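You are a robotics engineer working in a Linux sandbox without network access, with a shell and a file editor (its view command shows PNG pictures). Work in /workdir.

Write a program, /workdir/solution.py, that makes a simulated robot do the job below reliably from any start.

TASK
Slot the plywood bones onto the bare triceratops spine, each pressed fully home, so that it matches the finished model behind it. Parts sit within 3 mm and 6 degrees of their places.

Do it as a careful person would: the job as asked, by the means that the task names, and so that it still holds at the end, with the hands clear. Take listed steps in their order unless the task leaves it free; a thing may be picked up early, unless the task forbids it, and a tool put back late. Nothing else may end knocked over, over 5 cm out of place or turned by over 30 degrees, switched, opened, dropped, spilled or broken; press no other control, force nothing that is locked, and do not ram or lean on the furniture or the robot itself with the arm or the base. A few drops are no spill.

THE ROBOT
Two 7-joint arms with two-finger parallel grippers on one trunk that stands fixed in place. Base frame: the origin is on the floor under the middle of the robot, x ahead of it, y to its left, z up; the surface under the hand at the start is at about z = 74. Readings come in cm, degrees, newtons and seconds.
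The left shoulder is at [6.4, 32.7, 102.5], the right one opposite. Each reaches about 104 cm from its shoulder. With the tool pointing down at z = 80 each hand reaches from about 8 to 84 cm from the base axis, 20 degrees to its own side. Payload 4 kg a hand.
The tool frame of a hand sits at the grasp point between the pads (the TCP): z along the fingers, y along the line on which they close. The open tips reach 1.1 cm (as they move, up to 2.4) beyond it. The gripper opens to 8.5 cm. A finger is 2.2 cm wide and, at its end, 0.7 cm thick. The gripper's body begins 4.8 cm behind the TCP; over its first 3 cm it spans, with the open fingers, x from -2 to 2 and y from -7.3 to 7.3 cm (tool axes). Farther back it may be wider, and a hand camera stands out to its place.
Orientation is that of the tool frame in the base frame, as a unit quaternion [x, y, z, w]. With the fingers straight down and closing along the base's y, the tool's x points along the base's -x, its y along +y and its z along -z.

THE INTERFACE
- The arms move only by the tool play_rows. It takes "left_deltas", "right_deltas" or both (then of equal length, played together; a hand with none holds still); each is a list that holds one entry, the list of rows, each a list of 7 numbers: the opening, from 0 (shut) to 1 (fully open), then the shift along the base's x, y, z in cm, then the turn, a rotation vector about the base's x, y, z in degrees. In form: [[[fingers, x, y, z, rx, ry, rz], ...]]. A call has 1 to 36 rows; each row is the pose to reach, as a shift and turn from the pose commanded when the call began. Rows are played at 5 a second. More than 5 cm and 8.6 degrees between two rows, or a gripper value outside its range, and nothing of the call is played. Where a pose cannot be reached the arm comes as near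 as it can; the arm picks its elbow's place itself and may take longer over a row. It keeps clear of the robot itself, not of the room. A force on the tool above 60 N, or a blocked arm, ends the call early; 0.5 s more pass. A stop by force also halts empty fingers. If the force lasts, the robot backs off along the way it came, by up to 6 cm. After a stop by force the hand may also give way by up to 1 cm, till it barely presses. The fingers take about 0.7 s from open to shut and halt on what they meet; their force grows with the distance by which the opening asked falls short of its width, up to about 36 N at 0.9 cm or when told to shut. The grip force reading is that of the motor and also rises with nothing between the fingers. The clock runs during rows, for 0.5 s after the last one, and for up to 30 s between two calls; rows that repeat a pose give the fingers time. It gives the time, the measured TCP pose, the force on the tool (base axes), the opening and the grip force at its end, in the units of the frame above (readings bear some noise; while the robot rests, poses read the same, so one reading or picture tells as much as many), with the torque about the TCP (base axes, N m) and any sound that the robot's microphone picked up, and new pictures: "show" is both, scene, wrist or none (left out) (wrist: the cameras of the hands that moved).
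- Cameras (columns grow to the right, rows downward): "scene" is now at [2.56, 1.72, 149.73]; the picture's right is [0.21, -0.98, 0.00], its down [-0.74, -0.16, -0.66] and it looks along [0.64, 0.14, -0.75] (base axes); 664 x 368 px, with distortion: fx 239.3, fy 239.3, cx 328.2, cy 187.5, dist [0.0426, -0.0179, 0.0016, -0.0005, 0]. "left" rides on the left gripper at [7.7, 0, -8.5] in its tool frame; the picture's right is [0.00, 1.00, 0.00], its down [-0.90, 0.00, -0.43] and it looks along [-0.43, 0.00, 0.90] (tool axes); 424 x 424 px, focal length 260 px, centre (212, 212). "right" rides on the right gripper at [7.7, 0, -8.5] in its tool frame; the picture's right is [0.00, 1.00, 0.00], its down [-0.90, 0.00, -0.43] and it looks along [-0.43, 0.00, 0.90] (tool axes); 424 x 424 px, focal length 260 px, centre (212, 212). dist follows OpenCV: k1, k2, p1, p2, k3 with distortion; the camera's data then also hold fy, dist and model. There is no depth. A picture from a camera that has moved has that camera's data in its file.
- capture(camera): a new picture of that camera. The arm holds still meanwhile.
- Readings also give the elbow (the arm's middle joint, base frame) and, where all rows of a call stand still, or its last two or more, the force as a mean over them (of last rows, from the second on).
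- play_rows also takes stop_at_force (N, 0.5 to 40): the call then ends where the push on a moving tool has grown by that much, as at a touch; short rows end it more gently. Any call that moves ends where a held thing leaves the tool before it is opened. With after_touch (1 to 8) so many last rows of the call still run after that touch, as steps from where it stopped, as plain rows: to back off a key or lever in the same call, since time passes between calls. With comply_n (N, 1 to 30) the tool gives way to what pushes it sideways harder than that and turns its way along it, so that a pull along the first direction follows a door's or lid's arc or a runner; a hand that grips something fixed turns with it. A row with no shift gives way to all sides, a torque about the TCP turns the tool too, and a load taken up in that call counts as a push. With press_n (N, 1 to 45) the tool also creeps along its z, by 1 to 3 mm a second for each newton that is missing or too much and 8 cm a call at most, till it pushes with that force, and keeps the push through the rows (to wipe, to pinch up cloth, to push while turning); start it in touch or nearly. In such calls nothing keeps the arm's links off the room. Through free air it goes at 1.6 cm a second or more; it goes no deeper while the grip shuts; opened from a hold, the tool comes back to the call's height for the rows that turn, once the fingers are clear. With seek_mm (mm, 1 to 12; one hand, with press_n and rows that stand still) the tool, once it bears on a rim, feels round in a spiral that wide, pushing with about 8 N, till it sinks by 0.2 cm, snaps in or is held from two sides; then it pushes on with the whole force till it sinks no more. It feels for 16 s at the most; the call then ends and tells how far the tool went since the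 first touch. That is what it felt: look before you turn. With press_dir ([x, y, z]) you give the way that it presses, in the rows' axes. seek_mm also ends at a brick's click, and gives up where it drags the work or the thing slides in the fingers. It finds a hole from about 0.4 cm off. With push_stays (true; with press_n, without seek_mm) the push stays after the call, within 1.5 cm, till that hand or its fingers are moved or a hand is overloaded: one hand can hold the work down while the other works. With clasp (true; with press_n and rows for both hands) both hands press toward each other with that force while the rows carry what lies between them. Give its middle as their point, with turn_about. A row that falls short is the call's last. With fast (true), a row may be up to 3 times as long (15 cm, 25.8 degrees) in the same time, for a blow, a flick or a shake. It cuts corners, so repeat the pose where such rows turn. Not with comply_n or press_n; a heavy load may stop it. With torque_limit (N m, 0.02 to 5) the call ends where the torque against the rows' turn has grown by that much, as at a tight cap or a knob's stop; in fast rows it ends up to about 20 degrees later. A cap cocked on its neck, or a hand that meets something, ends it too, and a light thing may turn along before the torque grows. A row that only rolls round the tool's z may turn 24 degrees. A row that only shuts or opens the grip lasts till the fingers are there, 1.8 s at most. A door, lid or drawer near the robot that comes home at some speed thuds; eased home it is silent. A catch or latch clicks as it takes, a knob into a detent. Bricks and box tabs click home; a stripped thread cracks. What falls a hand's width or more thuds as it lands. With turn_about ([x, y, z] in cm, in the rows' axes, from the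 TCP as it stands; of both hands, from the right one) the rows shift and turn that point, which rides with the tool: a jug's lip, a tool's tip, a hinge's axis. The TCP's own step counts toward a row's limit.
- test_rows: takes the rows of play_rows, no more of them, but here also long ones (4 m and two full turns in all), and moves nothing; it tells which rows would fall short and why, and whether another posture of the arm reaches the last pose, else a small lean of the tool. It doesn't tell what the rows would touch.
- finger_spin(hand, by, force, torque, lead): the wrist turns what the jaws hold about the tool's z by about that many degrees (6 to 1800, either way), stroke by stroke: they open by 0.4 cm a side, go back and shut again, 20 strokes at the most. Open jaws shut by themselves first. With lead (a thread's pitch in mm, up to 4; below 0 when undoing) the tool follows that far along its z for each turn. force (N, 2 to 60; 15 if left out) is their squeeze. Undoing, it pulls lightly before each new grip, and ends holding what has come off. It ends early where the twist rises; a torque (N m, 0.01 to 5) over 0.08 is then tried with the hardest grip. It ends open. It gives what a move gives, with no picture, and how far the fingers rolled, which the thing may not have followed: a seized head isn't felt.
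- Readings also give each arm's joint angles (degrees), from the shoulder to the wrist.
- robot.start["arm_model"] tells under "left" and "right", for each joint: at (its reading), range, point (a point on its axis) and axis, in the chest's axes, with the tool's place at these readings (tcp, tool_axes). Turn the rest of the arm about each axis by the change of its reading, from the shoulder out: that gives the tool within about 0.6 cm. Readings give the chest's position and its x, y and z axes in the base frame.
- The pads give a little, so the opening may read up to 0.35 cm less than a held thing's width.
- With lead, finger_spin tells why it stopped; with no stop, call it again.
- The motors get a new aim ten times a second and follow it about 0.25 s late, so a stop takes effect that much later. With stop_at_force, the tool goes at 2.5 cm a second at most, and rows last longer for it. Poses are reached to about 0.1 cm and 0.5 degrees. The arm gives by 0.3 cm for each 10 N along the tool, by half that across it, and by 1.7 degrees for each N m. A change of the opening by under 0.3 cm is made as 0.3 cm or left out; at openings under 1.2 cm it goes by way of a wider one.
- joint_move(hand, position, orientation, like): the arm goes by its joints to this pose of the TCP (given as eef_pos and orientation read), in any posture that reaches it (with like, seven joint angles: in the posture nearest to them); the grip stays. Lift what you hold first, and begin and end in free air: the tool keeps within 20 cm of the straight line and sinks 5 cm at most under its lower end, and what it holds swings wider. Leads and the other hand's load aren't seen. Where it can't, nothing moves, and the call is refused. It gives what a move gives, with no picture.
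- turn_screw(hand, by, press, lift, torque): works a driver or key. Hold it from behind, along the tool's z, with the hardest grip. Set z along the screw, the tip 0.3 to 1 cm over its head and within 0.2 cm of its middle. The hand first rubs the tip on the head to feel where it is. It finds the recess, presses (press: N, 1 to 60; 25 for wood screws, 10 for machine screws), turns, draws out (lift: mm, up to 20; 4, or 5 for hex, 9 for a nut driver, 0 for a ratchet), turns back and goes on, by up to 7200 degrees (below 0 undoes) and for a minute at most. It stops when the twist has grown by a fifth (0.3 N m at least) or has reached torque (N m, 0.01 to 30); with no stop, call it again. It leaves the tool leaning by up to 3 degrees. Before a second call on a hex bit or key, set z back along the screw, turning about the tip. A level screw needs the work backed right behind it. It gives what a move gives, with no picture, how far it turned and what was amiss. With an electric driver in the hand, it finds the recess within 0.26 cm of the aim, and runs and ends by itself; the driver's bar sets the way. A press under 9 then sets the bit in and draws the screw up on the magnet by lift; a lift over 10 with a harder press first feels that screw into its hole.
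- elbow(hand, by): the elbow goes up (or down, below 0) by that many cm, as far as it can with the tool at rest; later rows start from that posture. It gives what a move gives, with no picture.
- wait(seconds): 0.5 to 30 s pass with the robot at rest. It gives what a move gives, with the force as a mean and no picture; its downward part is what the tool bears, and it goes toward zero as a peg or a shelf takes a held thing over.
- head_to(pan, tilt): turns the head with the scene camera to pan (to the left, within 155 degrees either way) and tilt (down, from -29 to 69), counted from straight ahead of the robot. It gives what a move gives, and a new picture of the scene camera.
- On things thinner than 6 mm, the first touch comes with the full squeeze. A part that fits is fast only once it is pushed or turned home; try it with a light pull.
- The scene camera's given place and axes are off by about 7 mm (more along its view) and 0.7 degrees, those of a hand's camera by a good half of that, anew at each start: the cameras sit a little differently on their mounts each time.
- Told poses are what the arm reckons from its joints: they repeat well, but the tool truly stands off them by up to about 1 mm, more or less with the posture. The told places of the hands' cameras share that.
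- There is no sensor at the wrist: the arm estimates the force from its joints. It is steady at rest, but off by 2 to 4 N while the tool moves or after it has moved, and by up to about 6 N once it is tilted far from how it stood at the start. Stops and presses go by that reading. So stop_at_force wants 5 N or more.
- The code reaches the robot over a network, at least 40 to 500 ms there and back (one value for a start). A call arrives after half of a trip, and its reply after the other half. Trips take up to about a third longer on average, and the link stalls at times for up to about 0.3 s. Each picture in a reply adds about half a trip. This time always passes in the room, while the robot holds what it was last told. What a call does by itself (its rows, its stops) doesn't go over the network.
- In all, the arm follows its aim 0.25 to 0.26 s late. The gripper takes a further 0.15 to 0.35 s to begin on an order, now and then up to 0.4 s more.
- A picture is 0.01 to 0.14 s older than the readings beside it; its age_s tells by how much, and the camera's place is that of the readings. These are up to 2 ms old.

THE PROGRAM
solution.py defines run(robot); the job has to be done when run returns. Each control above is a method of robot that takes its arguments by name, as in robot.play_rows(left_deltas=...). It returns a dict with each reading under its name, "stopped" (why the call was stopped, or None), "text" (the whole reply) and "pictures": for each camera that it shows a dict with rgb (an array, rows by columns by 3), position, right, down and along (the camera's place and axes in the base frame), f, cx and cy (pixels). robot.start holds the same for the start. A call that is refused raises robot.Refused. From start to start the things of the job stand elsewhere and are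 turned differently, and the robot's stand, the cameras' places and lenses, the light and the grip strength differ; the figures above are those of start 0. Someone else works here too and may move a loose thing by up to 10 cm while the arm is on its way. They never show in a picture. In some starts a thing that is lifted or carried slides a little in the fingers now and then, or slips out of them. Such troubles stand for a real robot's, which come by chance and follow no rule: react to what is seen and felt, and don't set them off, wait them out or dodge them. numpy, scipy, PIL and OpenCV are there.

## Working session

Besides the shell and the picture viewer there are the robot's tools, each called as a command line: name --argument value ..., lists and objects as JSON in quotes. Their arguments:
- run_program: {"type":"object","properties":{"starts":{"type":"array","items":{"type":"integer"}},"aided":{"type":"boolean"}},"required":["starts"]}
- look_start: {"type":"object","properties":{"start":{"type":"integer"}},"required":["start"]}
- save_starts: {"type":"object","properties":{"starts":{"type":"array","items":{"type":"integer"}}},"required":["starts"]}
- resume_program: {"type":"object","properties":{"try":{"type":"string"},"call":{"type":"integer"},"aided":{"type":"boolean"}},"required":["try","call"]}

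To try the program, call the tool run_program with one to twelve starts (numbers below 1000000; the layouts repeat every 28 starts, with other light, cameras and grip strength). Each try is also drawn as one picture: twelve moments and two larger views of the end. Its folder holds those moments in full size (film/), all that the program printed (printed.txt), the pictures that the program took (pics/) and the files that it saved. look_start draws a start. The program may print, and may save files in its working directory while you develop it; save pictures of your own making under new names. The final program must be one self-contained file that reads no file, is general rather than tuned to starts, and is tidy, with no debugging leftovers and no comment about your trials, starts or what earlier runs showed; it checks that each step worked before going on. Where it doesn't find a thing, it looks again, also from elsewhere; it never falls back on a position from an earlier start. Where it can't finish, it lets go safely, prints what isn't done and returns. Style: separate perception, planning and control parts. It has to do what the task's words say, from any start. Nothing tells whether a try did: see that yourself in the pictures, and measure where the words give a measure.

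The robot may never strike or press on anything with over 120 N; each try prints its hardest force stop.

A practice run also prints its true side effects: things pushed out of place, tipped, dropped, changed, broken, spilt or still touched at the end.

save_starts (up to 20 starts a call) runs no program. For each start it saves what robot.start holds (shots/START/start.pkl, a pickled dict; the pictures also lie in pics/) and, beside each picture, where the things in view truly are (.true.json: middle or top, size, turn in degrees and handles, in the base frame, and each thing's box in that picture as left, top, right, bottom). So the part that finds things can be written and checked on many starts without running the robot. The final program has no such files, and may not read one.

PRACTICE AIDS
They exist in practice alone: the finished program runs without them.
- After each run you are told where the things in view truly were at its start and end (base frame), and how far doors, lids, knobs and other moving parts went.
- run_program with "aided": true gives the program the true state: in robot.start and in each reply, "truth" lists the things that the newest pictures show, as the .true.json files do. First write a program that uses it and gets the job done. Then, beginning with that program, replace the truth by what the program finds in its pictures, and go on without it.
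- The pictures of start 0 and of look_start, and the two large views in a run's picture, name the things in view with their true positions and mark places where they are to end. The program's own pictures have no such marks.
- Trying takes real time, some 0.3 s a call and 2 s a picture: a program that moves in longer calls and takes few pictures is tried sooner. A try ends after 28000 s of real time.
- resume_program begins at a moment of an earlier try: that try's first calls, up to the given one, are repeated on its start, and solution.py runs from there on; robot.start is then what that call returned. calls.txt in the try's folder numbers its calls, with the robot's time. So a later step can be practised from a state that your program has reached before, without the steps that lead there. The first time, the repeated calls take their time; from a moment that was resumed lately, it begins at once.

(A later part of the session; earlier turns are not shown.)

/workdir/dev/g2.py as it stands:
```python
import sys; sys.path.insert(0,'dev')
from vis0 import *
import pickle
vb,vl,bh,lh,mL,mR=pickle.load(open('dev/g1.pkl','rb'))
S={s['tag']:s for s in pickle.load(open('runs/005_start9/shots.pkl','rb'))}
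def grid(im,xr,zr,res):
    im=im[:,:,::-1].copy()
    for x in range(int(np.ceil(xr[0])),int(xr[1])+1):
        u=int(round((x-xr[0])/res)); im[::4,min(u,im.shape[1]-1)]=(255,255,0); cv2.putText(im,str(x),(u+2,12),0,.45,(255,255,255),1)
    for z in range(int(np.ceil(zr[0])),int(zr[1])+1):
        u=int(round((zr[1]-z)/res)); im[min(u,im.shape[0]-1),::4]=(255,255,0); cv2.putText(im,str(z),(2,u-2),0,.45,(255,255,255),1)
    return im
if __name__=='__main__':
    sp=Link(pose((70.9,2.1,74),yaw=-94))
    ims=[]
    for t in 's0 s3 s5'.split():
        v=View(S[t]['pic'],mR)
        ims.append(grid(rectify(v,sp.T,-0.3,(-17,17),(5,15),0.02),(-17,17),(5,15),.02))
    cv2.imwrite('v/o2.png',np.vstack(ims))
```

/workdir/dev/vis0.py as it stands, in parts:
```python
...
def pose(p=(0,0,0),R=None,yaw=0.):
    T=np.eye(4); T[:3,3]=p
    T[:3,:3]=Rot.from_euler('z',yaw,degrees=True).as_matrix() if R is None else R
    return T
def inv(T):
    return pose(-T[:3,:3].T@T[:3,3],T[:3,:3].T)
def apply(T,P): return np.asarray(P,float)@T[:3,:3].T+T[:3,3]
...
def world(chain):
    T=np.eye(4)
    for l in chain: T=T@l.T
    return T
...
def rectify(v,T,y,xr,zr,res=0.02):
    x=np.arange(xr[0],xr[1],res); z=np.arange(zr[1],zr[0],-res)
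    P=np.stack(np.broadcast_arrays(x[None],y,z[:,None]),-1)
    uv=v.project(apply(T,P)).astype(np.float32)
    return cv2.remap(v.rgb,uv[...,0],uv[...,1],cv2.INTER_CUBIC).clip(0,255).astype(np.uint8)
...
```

View /workdir/v/o2.png

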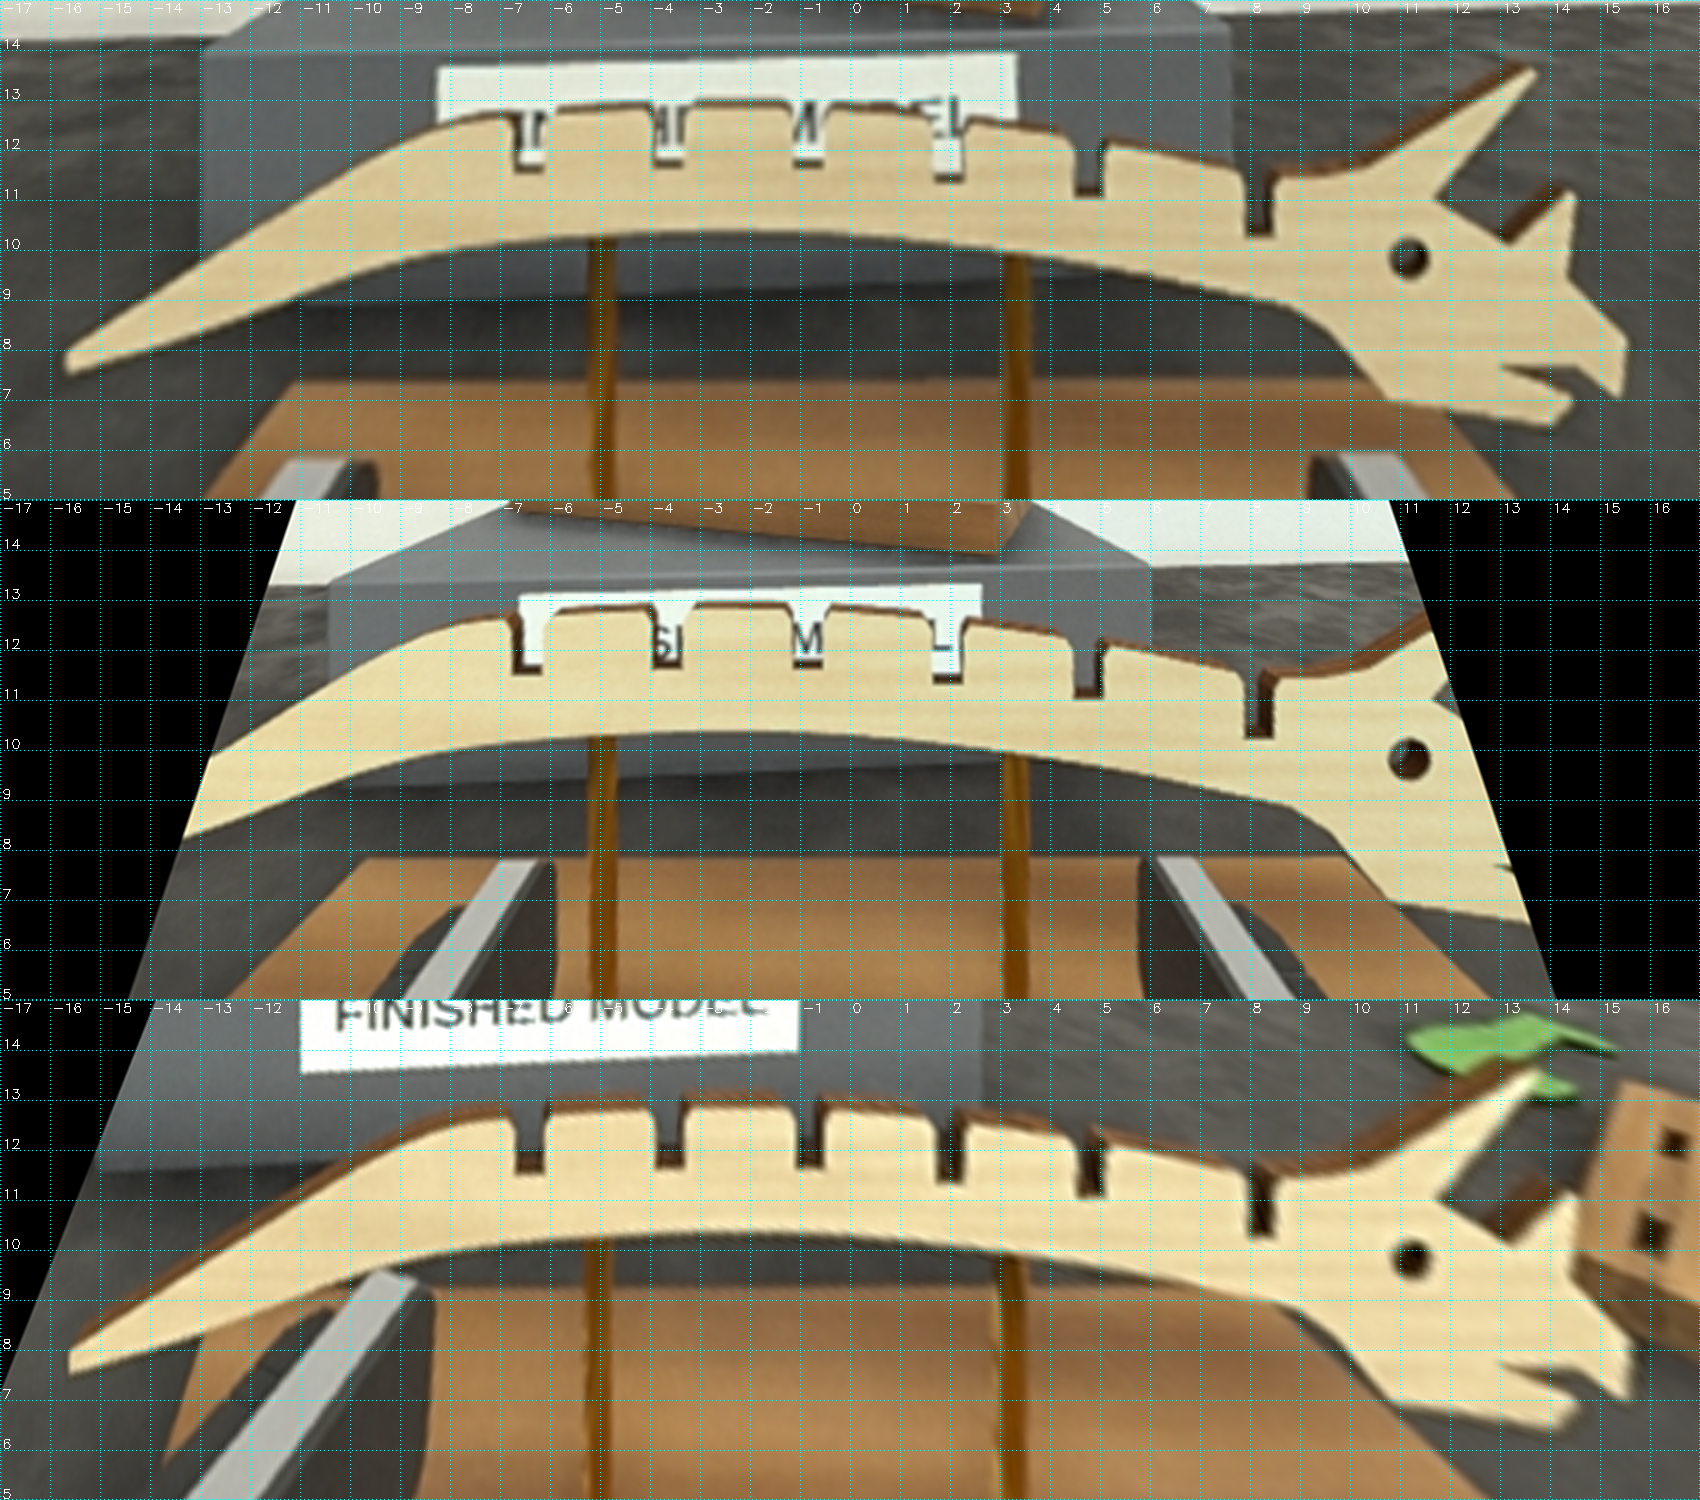

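```bash
cd /workdir; cat > dev/g5.py <<'E'
import sys; sys.path.insert(0,'dev')
from g2 import *
V={v.tag:v for v in vb+vl}
def im(tag,link,x,y,xr=(-4.7,4.7),zr=(0,9),res=0.02):
    v=V[tag]; T=link.T@pose((x,y,0.7)); c=apply(inv(T),world(v.chain)[:3,3])
    o=grid(rectify(v,T,0.3*np.sign(c[1]),xr,zr,res),xr,zr,res); cv2.putText(o,tag,(30,40),0,.8,(0,0,255),2); return o
rows=[[im('b1',bh,4.5,-4.4),im('b11',bh,4.5,-4.4),im('b1',bh,-4.8,-4.4),im('b11',bh,-4.8,-4.4)],
[im('b1',bh,4,0),im('b4',bh,4,0),im('b1',bh,-4.8,0),im('b11',bh,-4.8,0)],
[im('b4',bh,4,4.4),im('b11',bh,4,4.4),im('b4',bh,-5.5,4.4),im('b1',bh,-5.5,4.4)],
[im('l1',lh,4,-2.5,zr=(1,10)),im('l1',lh,-4,-2.5,zr=(1,10)),im('l0',lh,4,2.5,zr=(1,10)),im('l5',lh,-4,2.5,zr=(1,10))]]
cv2.imwrite('v/o2.png',np.vstack([np.hstack(r) for r in rows]))
E
python3 dev/g5.py
```

```text
(no output)
```

View /workdir/v/o2.png

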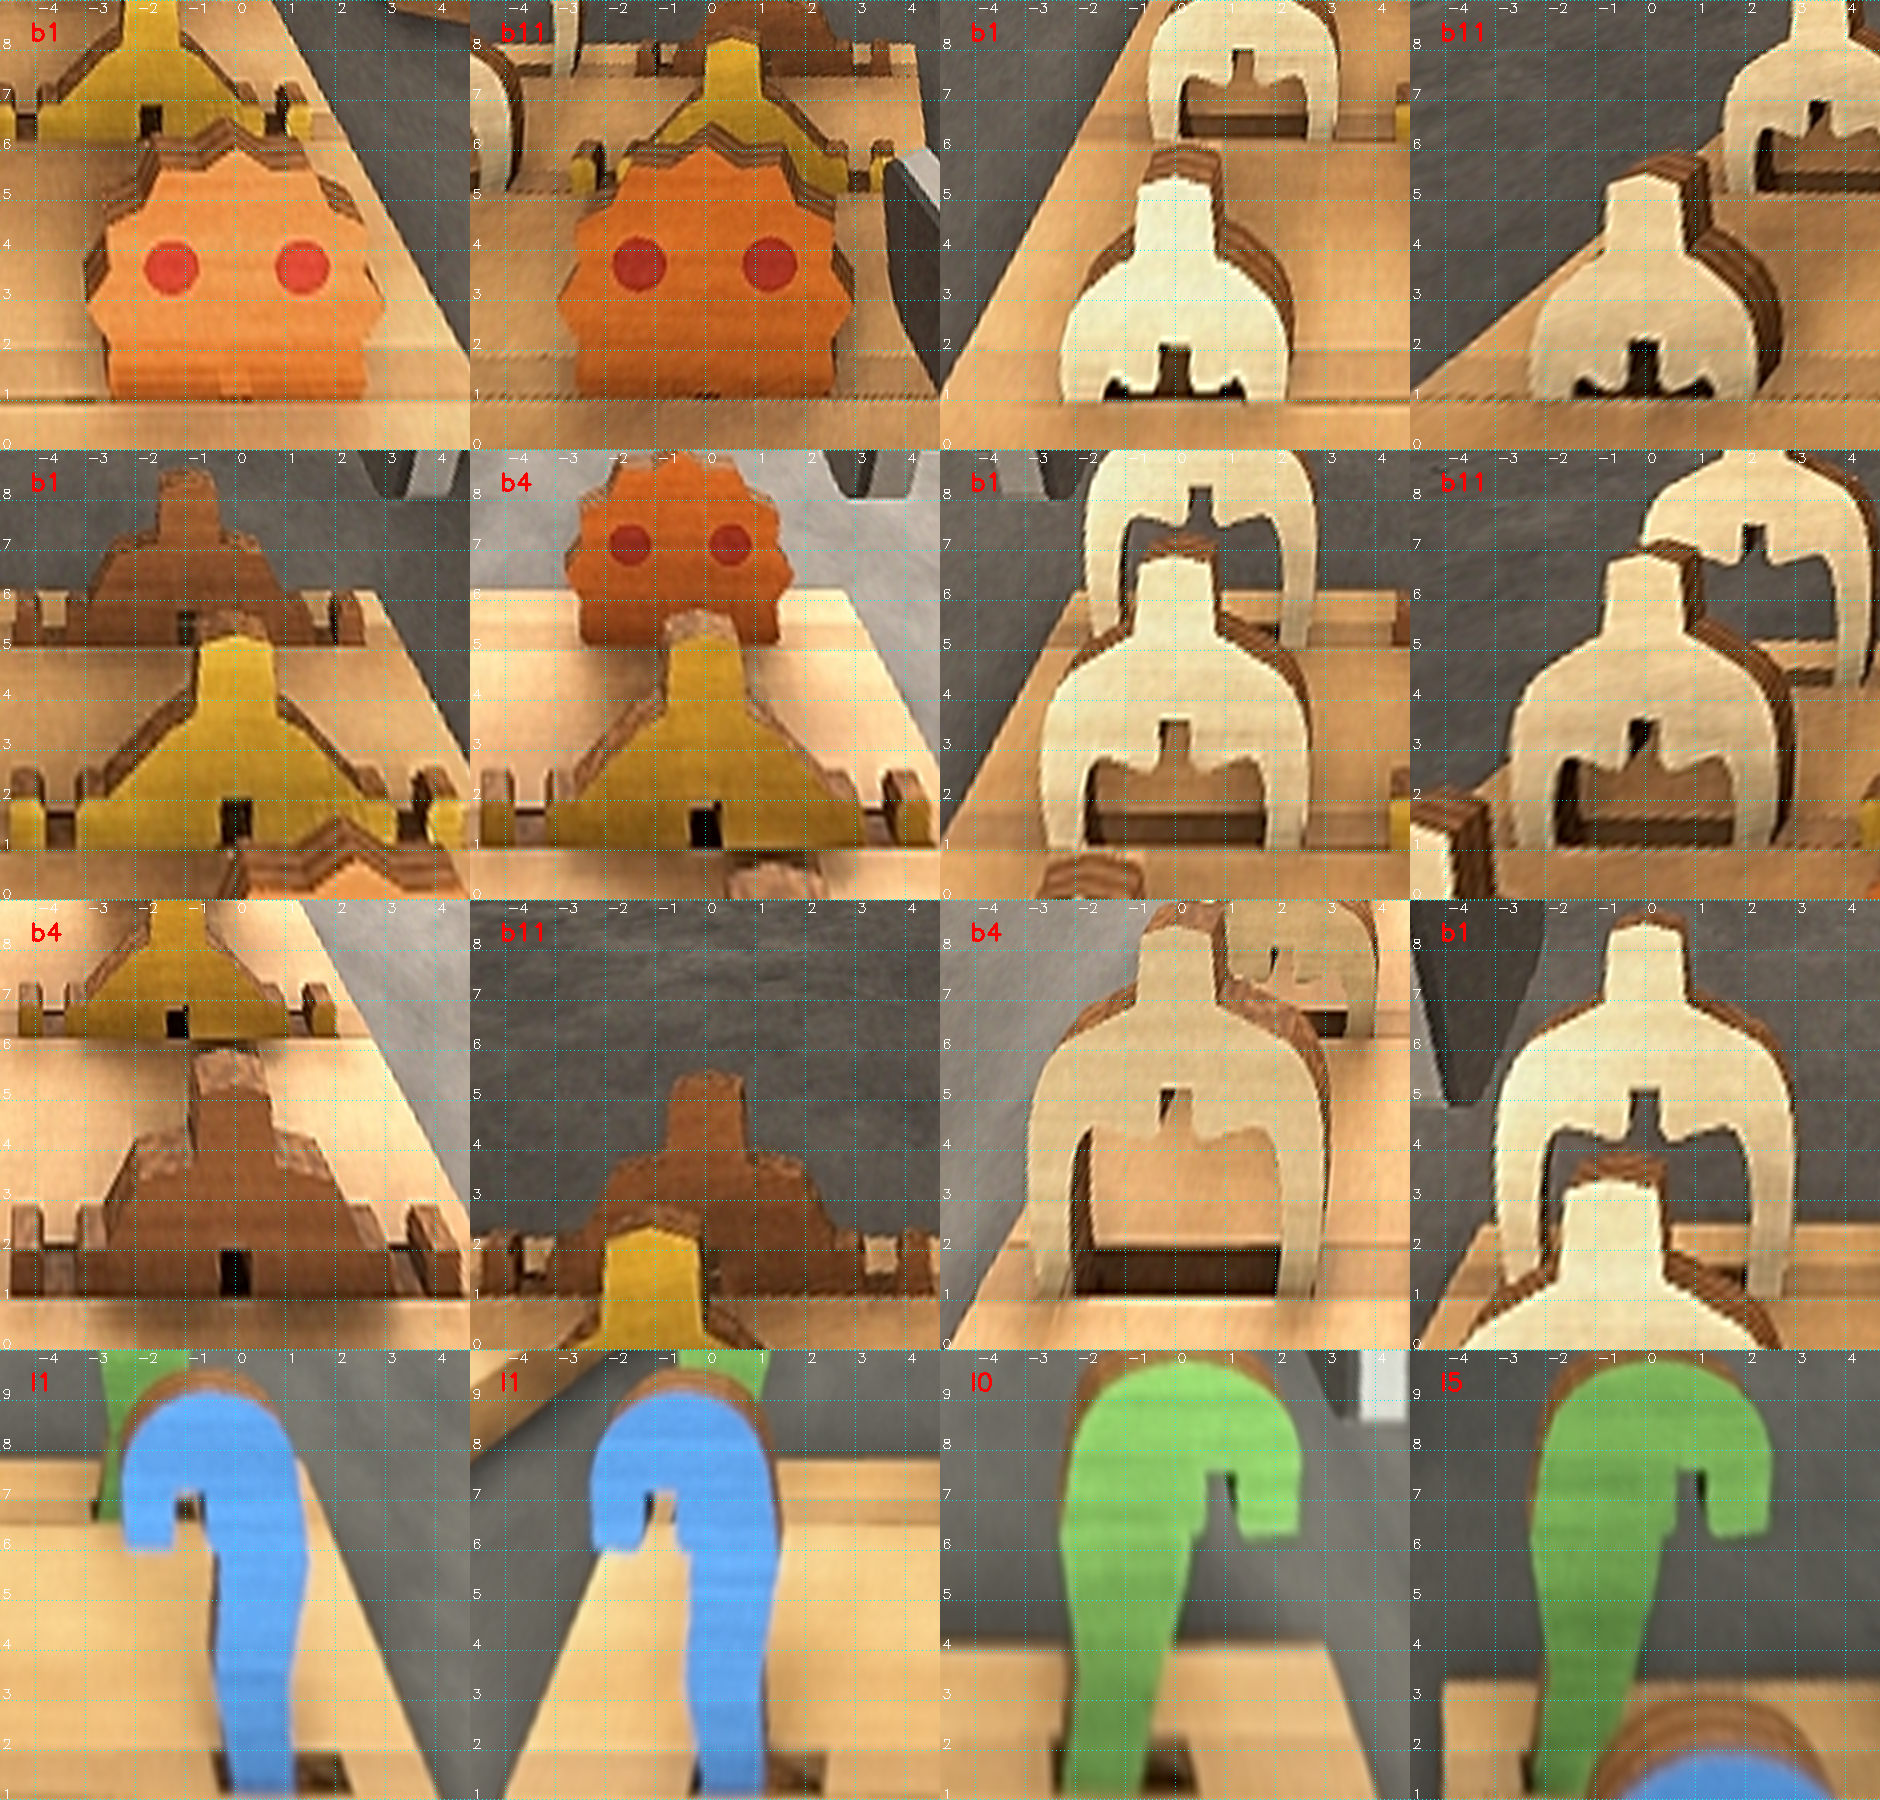

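```bash
cd /workdir; cat > dev/truth.py <<'E'
import json,glob,numpy as np
def layout(s):
    T={}
    for f in glob.glob(f'/workdir/shots/{s}/pics/*.true.json'):
        for t in json.load(open(f))['things']:
            L=T.setdefault(t['name'],[])
            if not any(np.allclose(t['centre'],u['centre'],atol=.2) for u in L): L.append(t)
    def cy(n): return np.array(T[n][0]['centre'][:2]),T[n][0]['yaw']
    def R(a): a=np.radians(a); return np.array([[np.cos(a),-np.sin(a)],[np.sin(a),np.cos(a)]])
    c,a=cy('dinosaur spine'); out={'spine':(c+R(a)@[0.575,0],a)}
    if 'bone holder' in T: out['bones']=cy('bone holder')
    else:
        c,a=cy('yellow shoulder bone'); a+=90; out['bones']=(c-R(a)@[4,0],a)
    if 'leg holder' in T: out['legs']=cy('leg holder')
    else: out['legs']=(np.mean([t['centre'][:2] for n in ('blue foreleg','green hind leg') for t in T[n]],0),T['blue foreleg'][0]['yaw'])
    return out
E
cat > dev/reach.py <<'E'
import sys; sys.path.insert(0,'dev')
from truth import *
SH={'L':np.array([6.2,33,102.5]),'R':np.array([6.2,-33,102.5])}
def R(a): a=np.radians(a); return np.array([[np.cos(a),-np.sin(a)],[np.sin(a),np.cos(a)]])
def d(h,p,z,dirn,tilt):
    t=np.radians(tilt); w=np.r_[p+dirn*np.sin(t)*33,z+33*np.cos(t)]
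    return np.linalg.norm(w-SH[h])
def need(h,p,z,dirn):
    for t in range(0,50,5):
        if min(d(h,p,z,dirn,t),d(h,p,z,dirn,-t))<72.3: return t
    return 99
for s in range(28):
    L=layout(s); c,a=L['spine']
    o=[]
    for h in 'LR':
        o.append([need(h,c+R(a)@[x,0],90.5,R(a)@[0,1]) for x in (-7,-4.2,-1.4,1.4,4.2,7.6)])
    b,ab=L['bones']
    pb=[[need(h,b+R(ab)@p,81,R(ab)@[1,0]) for p in ([4,4.4],[-5.5,4.4],[-4.8,-4.4],[4,0],[4.5,-4.4])] for h in 'LR']
    lg=[[need(h,c+R(a)@p,89,R(a)@[1,0]) for p in ([-8,3.5],[-8,-3.5],[5.5,3.5],[5.5,-3.5])] for h in 'R']
    l,al=L['legs']
    pl=[need('R',l+R(al)@p,85,R(al)@[1,0]) for p in ([4,2.5],[-4,2.5])]
    print(s,'place L',o[0],'R',o[1],'pick L',pb[0],'R',pb[1],'legs',lg[0],pl)
E
python3 dev/reach.py
```

```text
0 place L [10, 0, 0, 0, 0, 0] R [99, 99, 99, 30, 10, 0] pick L [0, 0, 0, 0, 0] R [35, 99, 45, 30, 25] legs [25, 30, 0, 5] [0, 0]
1 place L [0, 0, 0, 0, 0, 5] R [0, 0, 0, 0, 0, 0] pick L [0, 0, 0, 0, 0] R [99, 99, 0, 0, 0] legs [0, 0, 0, 0] [0, 0]
2 place L [5, 0, 0, 0, 0, 0] R [0, 0, 0, 0, 0, 0] pick L [0, 0, 0, 0, 0] R [40, 99, 99, 35, 30] legs [0, 0, 0, 0] [0, 0]
3 place L [0, 0, 0, 0, 10, 25] R [0, 0, 0, 0, 0, 0] pick L [0, 0, 0, 0, 0] R [30, 99, 20, 15, 5] legs [0, 0, 0, 0] [0, 0]
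4 place L [0, 5, 10, 15, 20, 25] R [0, 0, 0, 0, 0, 30] pick L [0, 0, 0, 0, 0] R [0, 10, 10, 0, 0] legs [0, 0, 0, 0] [0, 0]
5 place L [0, 0, 0, 0, 0, 0] R [5, 0, 0, 0, 0, 0] pick L [0, 0, 0, 0, 0] R [99, 99, 99, 99, 35] legs [0, 20, 0, 0] [0, 0]
6 place L [0, 0, 0, 0, 0, 0] R [5, 0, 0, 0, 0, 0] pick L [0, 0, 0, 0, 0] R [30, 99, 40, 25, 25] legs [10, 0, 0, 0] [0, 0]
7 place L [0, 0, 0, 0, 0, 5] R [0, 0, 0, 0, 5, 99] pick L [0, 0, 0, 0, 0] R [45, 99, 45, 35, 25] legs [0, 0, 5, 5] [0, 0]
8 place L [0, 0, 0, 0, 0, 0] R [0, 0, 0, 0, 0, 0] pick L [0, 0, 0, 0, 0] R [25, 40, 30, 20, 10] legs [0, 0, 0, 0] [0, 0]
9 place L [5, 5, 5, 10, 10, 15] R [20, 15, 10, 10, 5, 5] pick L [0, 0, 0, 0, 0] R [40, 99, 30, 25, 15] legs [40, 20, 20, 0] [0, 0]
10 place L [15, 10, 10, 10, 5, 5] R [99, 40, 20, 5, 0, 0] pick L [99, 99, 0, 0, 0] R [99, 99, 99, 99, 99] legs [20, 15, 0, 0] [0, 0]
11 place L [0, 0, 0, 0, 0, 0] R [30, 20, 15, 5, 0, 0] pick L [0, 0, 0, 0, 0] R [40, 99, 99, 35, 35] legs [25, 15, 0, 0] [0, 0]
12 place L [0, 0, 0, 0, 0, 0] R [0, 0, 0, 0, 0, 0] pick L [0, 0, 0, 0, 0] R [99, 99, 30, 30, 15] legs [0, 0, 0, 0] [0, 0]
13 place L [0, 0, 0, 0, 0, 5] R [5, 0, 0, 0, 0, 0] pick L [0, 0, 0, 0, 0] R [99, 99, 45, 40, 30] legs [15, 0, 0, 0] [0, 0]
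14 place L [0, 10, 15, 20, 30, 40] R [10, 5, 5, 5, 5, 5] pick L [0, 0, 0, 0, 0] R [35, 99, 40, 30, 25] legs [99, 0, 99, 0] [0, 0]
15 place L [0, 0, 0, 5, 10, 20] R [0, 0, 0, 0, 0, 0] pick L [0, 0, 0, 0, 0] R [25, 40, 20, 15, 5] legs [0, 0, 0, 0] [0, 0]
16 place L [99, 40, 15, 0, 0, 0] R [0, 0, 0, 0, 0, 0] pick L [0, 0, 0, 0, 0] R [15, 30, 20, 10, 5] legs [0, 0, 0, 0] [0, 0]
17 place L [0, 0, 0, 0, 0, 0] R [0, 0, 0, 0, 0, 0] pick L [0, 0, 0, 0, 0] R [35, 99, 30, 25, 10] legs [0, 0, 0, 0] [0, 0]
18 place L [10, 5, 5, 5, 0, 0] R [0, 0, 0, 0, 0, 0] pick L [0, 0, 0, 0, 0] R [99, 99, 0, 15, 0] legs [0, 0, 0, 0] [0, 0]
19 place L [10, 5, 5, 5, 5, 5] R [30, 15, 5, 0, 0, 0] pick L [0, 0, 0, 0, 0] R [40, 99, 45, 30, 25] legs [15, 10, 0, 0] [0, 0]
20 place L [0, 0, 0, 0, 0, 5] R [10, 5, 0, 0, 0, 0] pick L [0, 0, 0, 0, 0] R [20, 40, 30, 20, 15] legs [15, 5, 0, 0] [0, 0]
21 place L [10, 5, 0, 0, 0, 0] R [0, 0, 0, 0, 0, 0] pick L [5, 0, 0, 0, 0] R [99, 99, 99, 99, 30] legs [0, 0, 0, 0] [0, 0]
22 place L [0, 0, 0, 0, 0, 0] R [5, 0, 0, 0, 0, 0] pick L [0, 0, 0, 0, 0] R [25, 40, 40, 20, 20] legs [5, 0, 0, 0] [0, 0]
23 place L [10, 10, 5, 5, 5, 0] R [0, 5, 5, 10, 15, 20] pick L [0, 5, 0, 0, 0] R [45, 99, 99, 40, 35] legs [0, 5, 10, 25] [0, 0]
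24 place L [99, 99, 0, 0, 0, 0] R [0, 0, 0, 0, 0, 0] pick L [0, 0, 0, 0, 0] R [99, 99, 10, 99, 0] legs [0, 0, 0, 0] [0, 0]
25 place L [0, 0, 0, 0, 0, 0] R [0, 0, 0, 0, 0, 0] pick L [0, 0, 0, 0, 0] R [30, 45, 5, 5, 0] legs [0, 0, 0, 0] [0, 0]
26 place L [15, 10, 5, 0, 0, 0] R [99, 99, 99, 99, 0, 0] pick L [0, 0, 0, 0, 0] R [99, 99, 99, 99, 99] legs [20, 20, 0, 0] [0, 0]
27 place L [0, 0, 0, 5, 5, 10] R [0, 0, 99, 99, 99, 99] pick L [0, 0, 0, 0, 0] R [99, 99, 99, 99, 99] legs [0, 0, 15, 20] [0, 0]
```

```bash
cd /workdir; cat > dev/base2.py <<'E'
import pickle, numpy as np, cv2
from scipy.spatial.transform import Rotation as Rot
np.set_printoptions(suppress=True,linewidth=200,precision=2)
CAM_P=np.array([7.68,0,-8.45]); a_=np.radians(25.48)
CAM_R=np.array([[0,1,0],[-np.cos(a_),0,-np.sin(a_)],[-np.sin(a_),0,np.cos(a_)]]).T
SH={'left':np.array([6.2,33,102.5]),'right':np.array([6.2,-33,102.5])}
def Rz(a): return Rot.from_euler('z',a,degrees=True).as_matrix()
def Ry(a): return Rot.from_euler('y',a,degrees=True).as_matrix()
DOWN=np.diag([1.,-1,-1])
def down(yaw,tilt=0): return Rz(yaw)@Ry(tilt)@DOWN
def wrap(a): return (a+180)%360-180
def view_pose(target,az,el,dist,flip=False):
    az,el=np.radians([az,el])
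    al=np.array([np.cos(az)*np.cos(el),np.sin(az)*np.cos(el),-np.sin(el)])
    r=np.array([np.sin(az),-np.cos(az),0.])
    if flip: r=-r
    d=np.cross(al,r)
    R=np.array([r,d,al]).T@CAM_R.T
    return np.array(target)-al*dist-R@CAM_P,R
def split(R):
    z=R[:,2]; ax=np.cross([0,0,-1.],z); s=np.linalg.norm(ax)
    lean=ax/max(s,1e-9)*np.degrees(np.arctan2(s,-z[2]))
    U=Rot.from_rotvec(-lean,degrees=True).as_matrix()@R
    return np.degrees(np.arctan2(U[1,0],U[0,0])),lean
def heading(h,p,R):
    w=p-31*R[:,2]-SH[h]; return np.degrees(np.arctan2(w[1],w[0]))
class Rig:
    def __init__(s,robot):
        s.r=robot; s.last=robot.start; s.shots=[]; s.g={'left':1.,'right':1.}
    def pose(s,h):
        return np.array(s.last[h+'_eef_pos']),Rot.from_quat(s.last[h+'_orientation']).as_matrix()
    def log(s,h,tag):
        L=s.last; print(tag,h,'t',L['t'],L[h+'_eef_pos'],'F',L[h+'_contact_force'],'gap',L[h+'_finger_gap'],L[h+'_grasp_force'],np.round(L[h+'_joint angles']).astype(int).tolist(),L['stopped'] or '',[l for l in L['text'].split('\n') if 'sound' in l or 'heard' in l])
    def jm(s,h,p,R,**k):
        try:
            s.last=s.r.joint_move(hand=h,position=[float(x) for x in p],orientation=[float(x) for x in Rot.from_matrix(R).as_quat()],**k)
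            return True
        except s.r.Refused as e:
            print('refused',e); return False
    def rows(s,h,rows,**k):
        s.last=s.r.play_rows(**{h+'_deltas':[[[float(x) for x in r] for r in rows]]},**k); return s.last
    def go(s,h,p,R,g=None,step=3.5,astep=8.,**k):
        if g is not None: s.g[h]=g
        p=np.array(p,float)
        p0,R0=s.pose(h); y0,l0=split(R0); y1,l1=split(R)
        j7=s.last[h+'_joint angles'][6]
        dy=wrap(y1-y0); dh=wrap(heading(h,p,R)-heading(h,p0,R0))
        sg=1 if h=='right' else -1
        pred=j7+sg*(dy-dh)
        if abs(pred)>180: dy-=sg*360*np.sign(pred)
        n=int(max(np.ceil(np.linalg.norm(p-p0)/step),np.ceil((np.hypot(dy,np.linalg.norm(l1-l0))*1.1)/astep),1))
        P=[(p0+(p-p0)*i/n,Rot.from_rotvec(l0+(l1-l0)*i/n,degrees=True).as_matrix()@down(y0+dy*i/n)) for i in range(1,n+1)]
        while P:
            c,P=P[:20],P[20:]
            s.rows(h,[[s.g[h],*(a-p0),*Rot.from_matrix(b@R0.T).as_rotvec(degrees=True)] for a,b in c],**k)
            p0,R0=c[-1]
            if s.last['stopped']: break
    def grip(s,h,g):
        s.g[h]=g; s.rows(h,[[g,0,0,0,0,0,0]]*3)
    def shot(s,h,tag):
        o=s.r.capture(camera=h)
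        s.shots.append(dict(tag=tag,hand=h,pic=o['pictures'][h],truth=o.get('truth'),last={k:v for k,v in s.last.items() if k not in('pictures','truth')}))
        pickle.dump(s.shots,open('shots.pkl','wb'))
        return o
E
cat > dev/ex3.py <<'E'
def run(robot):
    g=Rig(robot)
    T={}
    for t in robot.start['truth']: T.setdefault(t['name'],[]).append(t)
    sp=T['dinosaur spine'][0]; A=sp['yaw']; O=np.r_[sp['centre'][:2],74]+Rz(A)@[0.575,0,0]
    g.log('left','start'); g.log('right','start')
    print(robot.test_rows(left_deltas=[[[1,0,0,0,0,0,0],[1,60,0,0,0,0,0]]]))
    g.go('left',[42,30,105],down(0)); g.log('left','home')
    g.go('right',[42,-30,105],down(0)); g.log('right','home')
    def best(h,p,a):
        hd=heading(h,p,DOWN); return a if abs(wrap(a-hd))<=90 else a+180
    SHOW=np.array([42,8,103.])
    first=True
    for name,x,floor,above in [('brown hip bone',-7,11.5,3.3),('yellow shoulder bone',4.2,11.07,3.3),('middle rib',-4.2,11.68,3.3),('long rib',-1.4,11.68,3.3),('short rib',1.4,11.37,3.3),('orange frill',7.6,10.27,4.9)]:
        h='left'; t=T[name][0]; p=np.r_[t['centre'][:2],t['foot_top_z'][1]+0.9]
        R=down(best(h,p,t['yaw']+90))
        g.go(h,np.r_[p[:2],94],R,0.24); g.go(h,p+[0,0,3],R); g.go(h,p,R,step=1); g.log(h,'at '+name)
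        g.grip(h,0); g.log(h,'grip'); g.shot(h,name+' held')
        g.go(h,p+[0,0,2],R,step=.7); g.log(h,'lift'); g.go(h,np.r_[p[:2],103],R)
        g.go(h,SHOW,down(0)); g.log(h,'show')
        if first:
            g.go('right',*view_pose(SHOW+[0,0,-3],90,12,23,True)); g.log('right','obs'); first=False
        g.shot('right',name+' face'); g.shot(h,name+' own')
        q=O+Rz(A)@[x,0,floor+above+0.9]; R=down(best(h,q,A+90))
        g.go(h,SHOW+[5,8,0],down(0))
        g.go(h,np.r_[q[:2],100],R); g.go(h,q+[0,0,3],R,step=2); g.go(h,q+[0,0,3],R); g.log(h,'hover'); g.shot(h,name+' hover')
        print('aim',q)
        for i in range(14):
            g.rows(h,[[0,0,0,-0.3,0,0,0]]*3); g.log(h,' down')
            if g.last[h+'_contact_force'][2]>35: break
        g.shot(h,name+' in')
        g.grip(h,0.17); g.log(h,'open')
        g.go(h,np.r_[g.pose(h)[0][:2],100],g.pose(h)[1]); o=g.shot(h,name+' after')
        print([(u['name'],u['centre'],u['yaw'],u['tilt']) for u in o['truth'] if u['name'] in (name,'dinosaur spine')])
E
cat dev/base2.py dev/ex3.py > solution.py
```

```text
(no output)
```

run_program --starts '[12]' --aided true

```text
start 12: the program ran to its end; ended at 311 s after 199 calls; force stops 0; side effects: none; picture: runs/006_start12/film.png
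truly, at the start (base frame, cm): dinosaur spine middle [51.2, 2.2, 80.8], turned -135.0 degrees; middle rib middle [45.9, 42.3, 78.1], turned -158.0 degrees; long rib middle [49.7, 44.6, 78.9], turned -158.0 degrees; short rib middle [41.8, 40.6, 77.4], turned -158.0 degrees; brown hip bone middle [53.2, 35.7, 77.3], turned -158.0 degrees; green hind leg middle [63.9, -25.4, 79.6], turned -78.0 degrees; green hind leg middle [65.6, -33.2, 79.6], turned -78.0 degrees; yellow shoulder bone middle [49.2, 34.1, 77.3], turned -158.0 degrees; blue foreleg middle [59.0, -26.5, 79.3], turned -78.0 degrees; blue foreleg middle [60.7, -34.3, 79.3], turned -78.0 degrees; orange frill middle [45.3, 32.0, 77.7], turned -158.0 degrees; bone holder middle [47.7, 37.8, 74.9], turned -68.0 degrees; leg holder middle [62.3, -29.8, 74.9], turned -78.0 degrees
truly, at the end (base frame, cm): dinosaur spine middle [51.2, 2.2, 80.8], turned -135.0 degrees; middle rib middle [53.7, 4.8, 85.4], turned -135.0 degrees; long rib middle [51.7, 2.8, 84.6], turned -135.0 degrees; short rib middle [49.8, 0.8, 85.8], turned -135.0 degrees; brown hip bone middle [55.7, 6.7, 86.3], turned -135.0 degrees; green hind leg middle [63.9, -25.4, 79.6], turned -78.0 degrees; green hind leg middle [65.6, -33.2, 79.6], turned -78.0 degrees; yellow shoulder bone middle [47.7, -1.3, 86.3], turned -135.0 degrees; blue foreleg middle [59.0, -26.5, 79.3], turned -78.0 degrees; blue foreleg middle [60.7, -34.3, 79.3], turned -78.0 degrees; orange frill middle [49.0, -12.7, 75.8], turned 135.0 degrees; leg holder middle [62.3, -29.8, 74.9], turned -78.0 degrees
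, 0.6] gap 0.6 29.7 [35, 39, -2, 78, 1, 62, 8]  []
 down left t 260.0 [49.79, 0.8, 89.58] F [1.0, -1.2, 3.1] gap 0.6 29.3 [35, 39, -2, 79, 1, 62, 8]  []
 down left t 261.4 [49.81, 0.77, 89.57] F [0.1, 0.0, 7.4] gap 0.6 29.4 [35, 39, -2, 79, 1, 62, 8]  []
 down left t 262.9 [49.8, 0.77, 89.56] F [-0.2, 1.2, 12.0] gap 0.6 29.3 [35, 39, -2, 79, 1, 62, 8]  []
 down left t 264.3 [49.83, 0.77, 89.45] F [-2.0, 2.2, 16.1] gap 0.6 29.3 [35, 39, -2, 79, 1, 62, 8]  ['heard: snap']
 down left t 265.8 [49.82, 0.77, 89.45] F [-2.1, 3.0, 20.5] gap 0.6 29.8 [35, 39, -2, 79, 1, 62, 8]  []
open left t 268.4 [49.82, 0.78, 89.45] F [1.2, -0.3, 0.6] gap 1.47 0.1 [35, 39, -2, 79, 1, 62, 8]  []
[('dinosaur spine', [51.2, 2.2, 80.8], -135.0, 0), ('short rib', [49.8, 0.8, 85.8], -135.0, 0)]
at orange frill left t 276.6 [45.24, 31.99, 81.66] F [1.0, -0.1, 1.4] gap 2.01 0.1 [0, 31, -2, 115, 2, 34, 65]  []
grip left t 278.4 [45.3, 32.01, 81.72] F [1.1, 0.0, 1.9] gap 0.6 30.0 [0, 31, -2, 115, 2, 34, 65]  []
lift left t 280.3 [45.29, 31.98, 83.74] F [1.1, -0.6, 1.4] gap 0.6 29.7 [0, 28, -2, 114, 2, 38, 65]  []
show left t 285.3 [41.97, 7.93, 102.86] F [0.4, -0.4, 0.3] gap 0.6 29.9 [32, 19, -3, 87, 1, 74, -36]  []
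hover left t 292.9 [45.31, -3.82, 93.08] F [-7.1, 7.5, 8.5] gap 0.6 30.1 [37, 36, -11, 79, 7, 64, -3]  []
aim [45.42 -3.58 90.07]
 down left t 294.9 [45.34, -3.84, 92.9] F [-7.3, 7.1, 9.6] gap 0.6 29.9 [37, 36, -11, 79, 7, 64, -3]  []
 down left t 296.3 [45.37, -3.92, 92.69] F [-7.0, 7.0, 11.1] gap 0.6 30.1 [37, 36, -11, 80, 7, 63, -3]  []
 down left t 297.8 [45.41, -3.98, 92.51] F [-7.1, 6.8, 13.5] gap 0.6 30.3 [36, 36, -11, 80, 7, 62, -3]  []
 down left t 299.2 [45.42, -4.01, 92.45] F [-6.7, 7.4, 17.0] gap 0.6 29.8 [36, 36, -11, 80, 7, 62, -3]  []
 down left t 300.6 [45.43, -4.0, 92.45] F [-8.4, 7.2, 21.3] gap 0.6 29.4 [36, 36, -11, 80, 7, 62, -2]  []
 down left t 302.1 [45.46, -4.03, 92.43] F [-7.8, 8.2, 26.2] gap 0.6 30.0 [36, 36, -11, 80, 7, 62, -3]  []
 down left t 303.5 [45.53, -4.11, 92.38] F [-8.1, 8.6, 29.9] gap 0.6 30.1 [36, 36, -11, 80, 7, 62, -3]  []
 down left t 304.9 [45.59, -4.15, 92.35] F [-8.3, 9.4, 33.0] gap 0.6 30.2 [36, 36, -11, 80, 7, 61, -3]  []
 down left t 306.4 [45.65, -4.26, 92.28] F [-7.9, 8.5, 36.1] gap 0.6 30.2 [36, 36, -11, 80, 7, 61, -3]  []
open left t 308.7 [45.55, -4.18, 91.52] F [-8.1, 8.3, 24.9] gap 1.47 0.0 [36, 36, -11, 81, 7, 60, -3]  []
[('dinosaur spine', [51.2, 2.2, 80.8], -135.0, 0), ('orange frill', [49.0, -12.7, 75.8], 135.0, 96)]
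```

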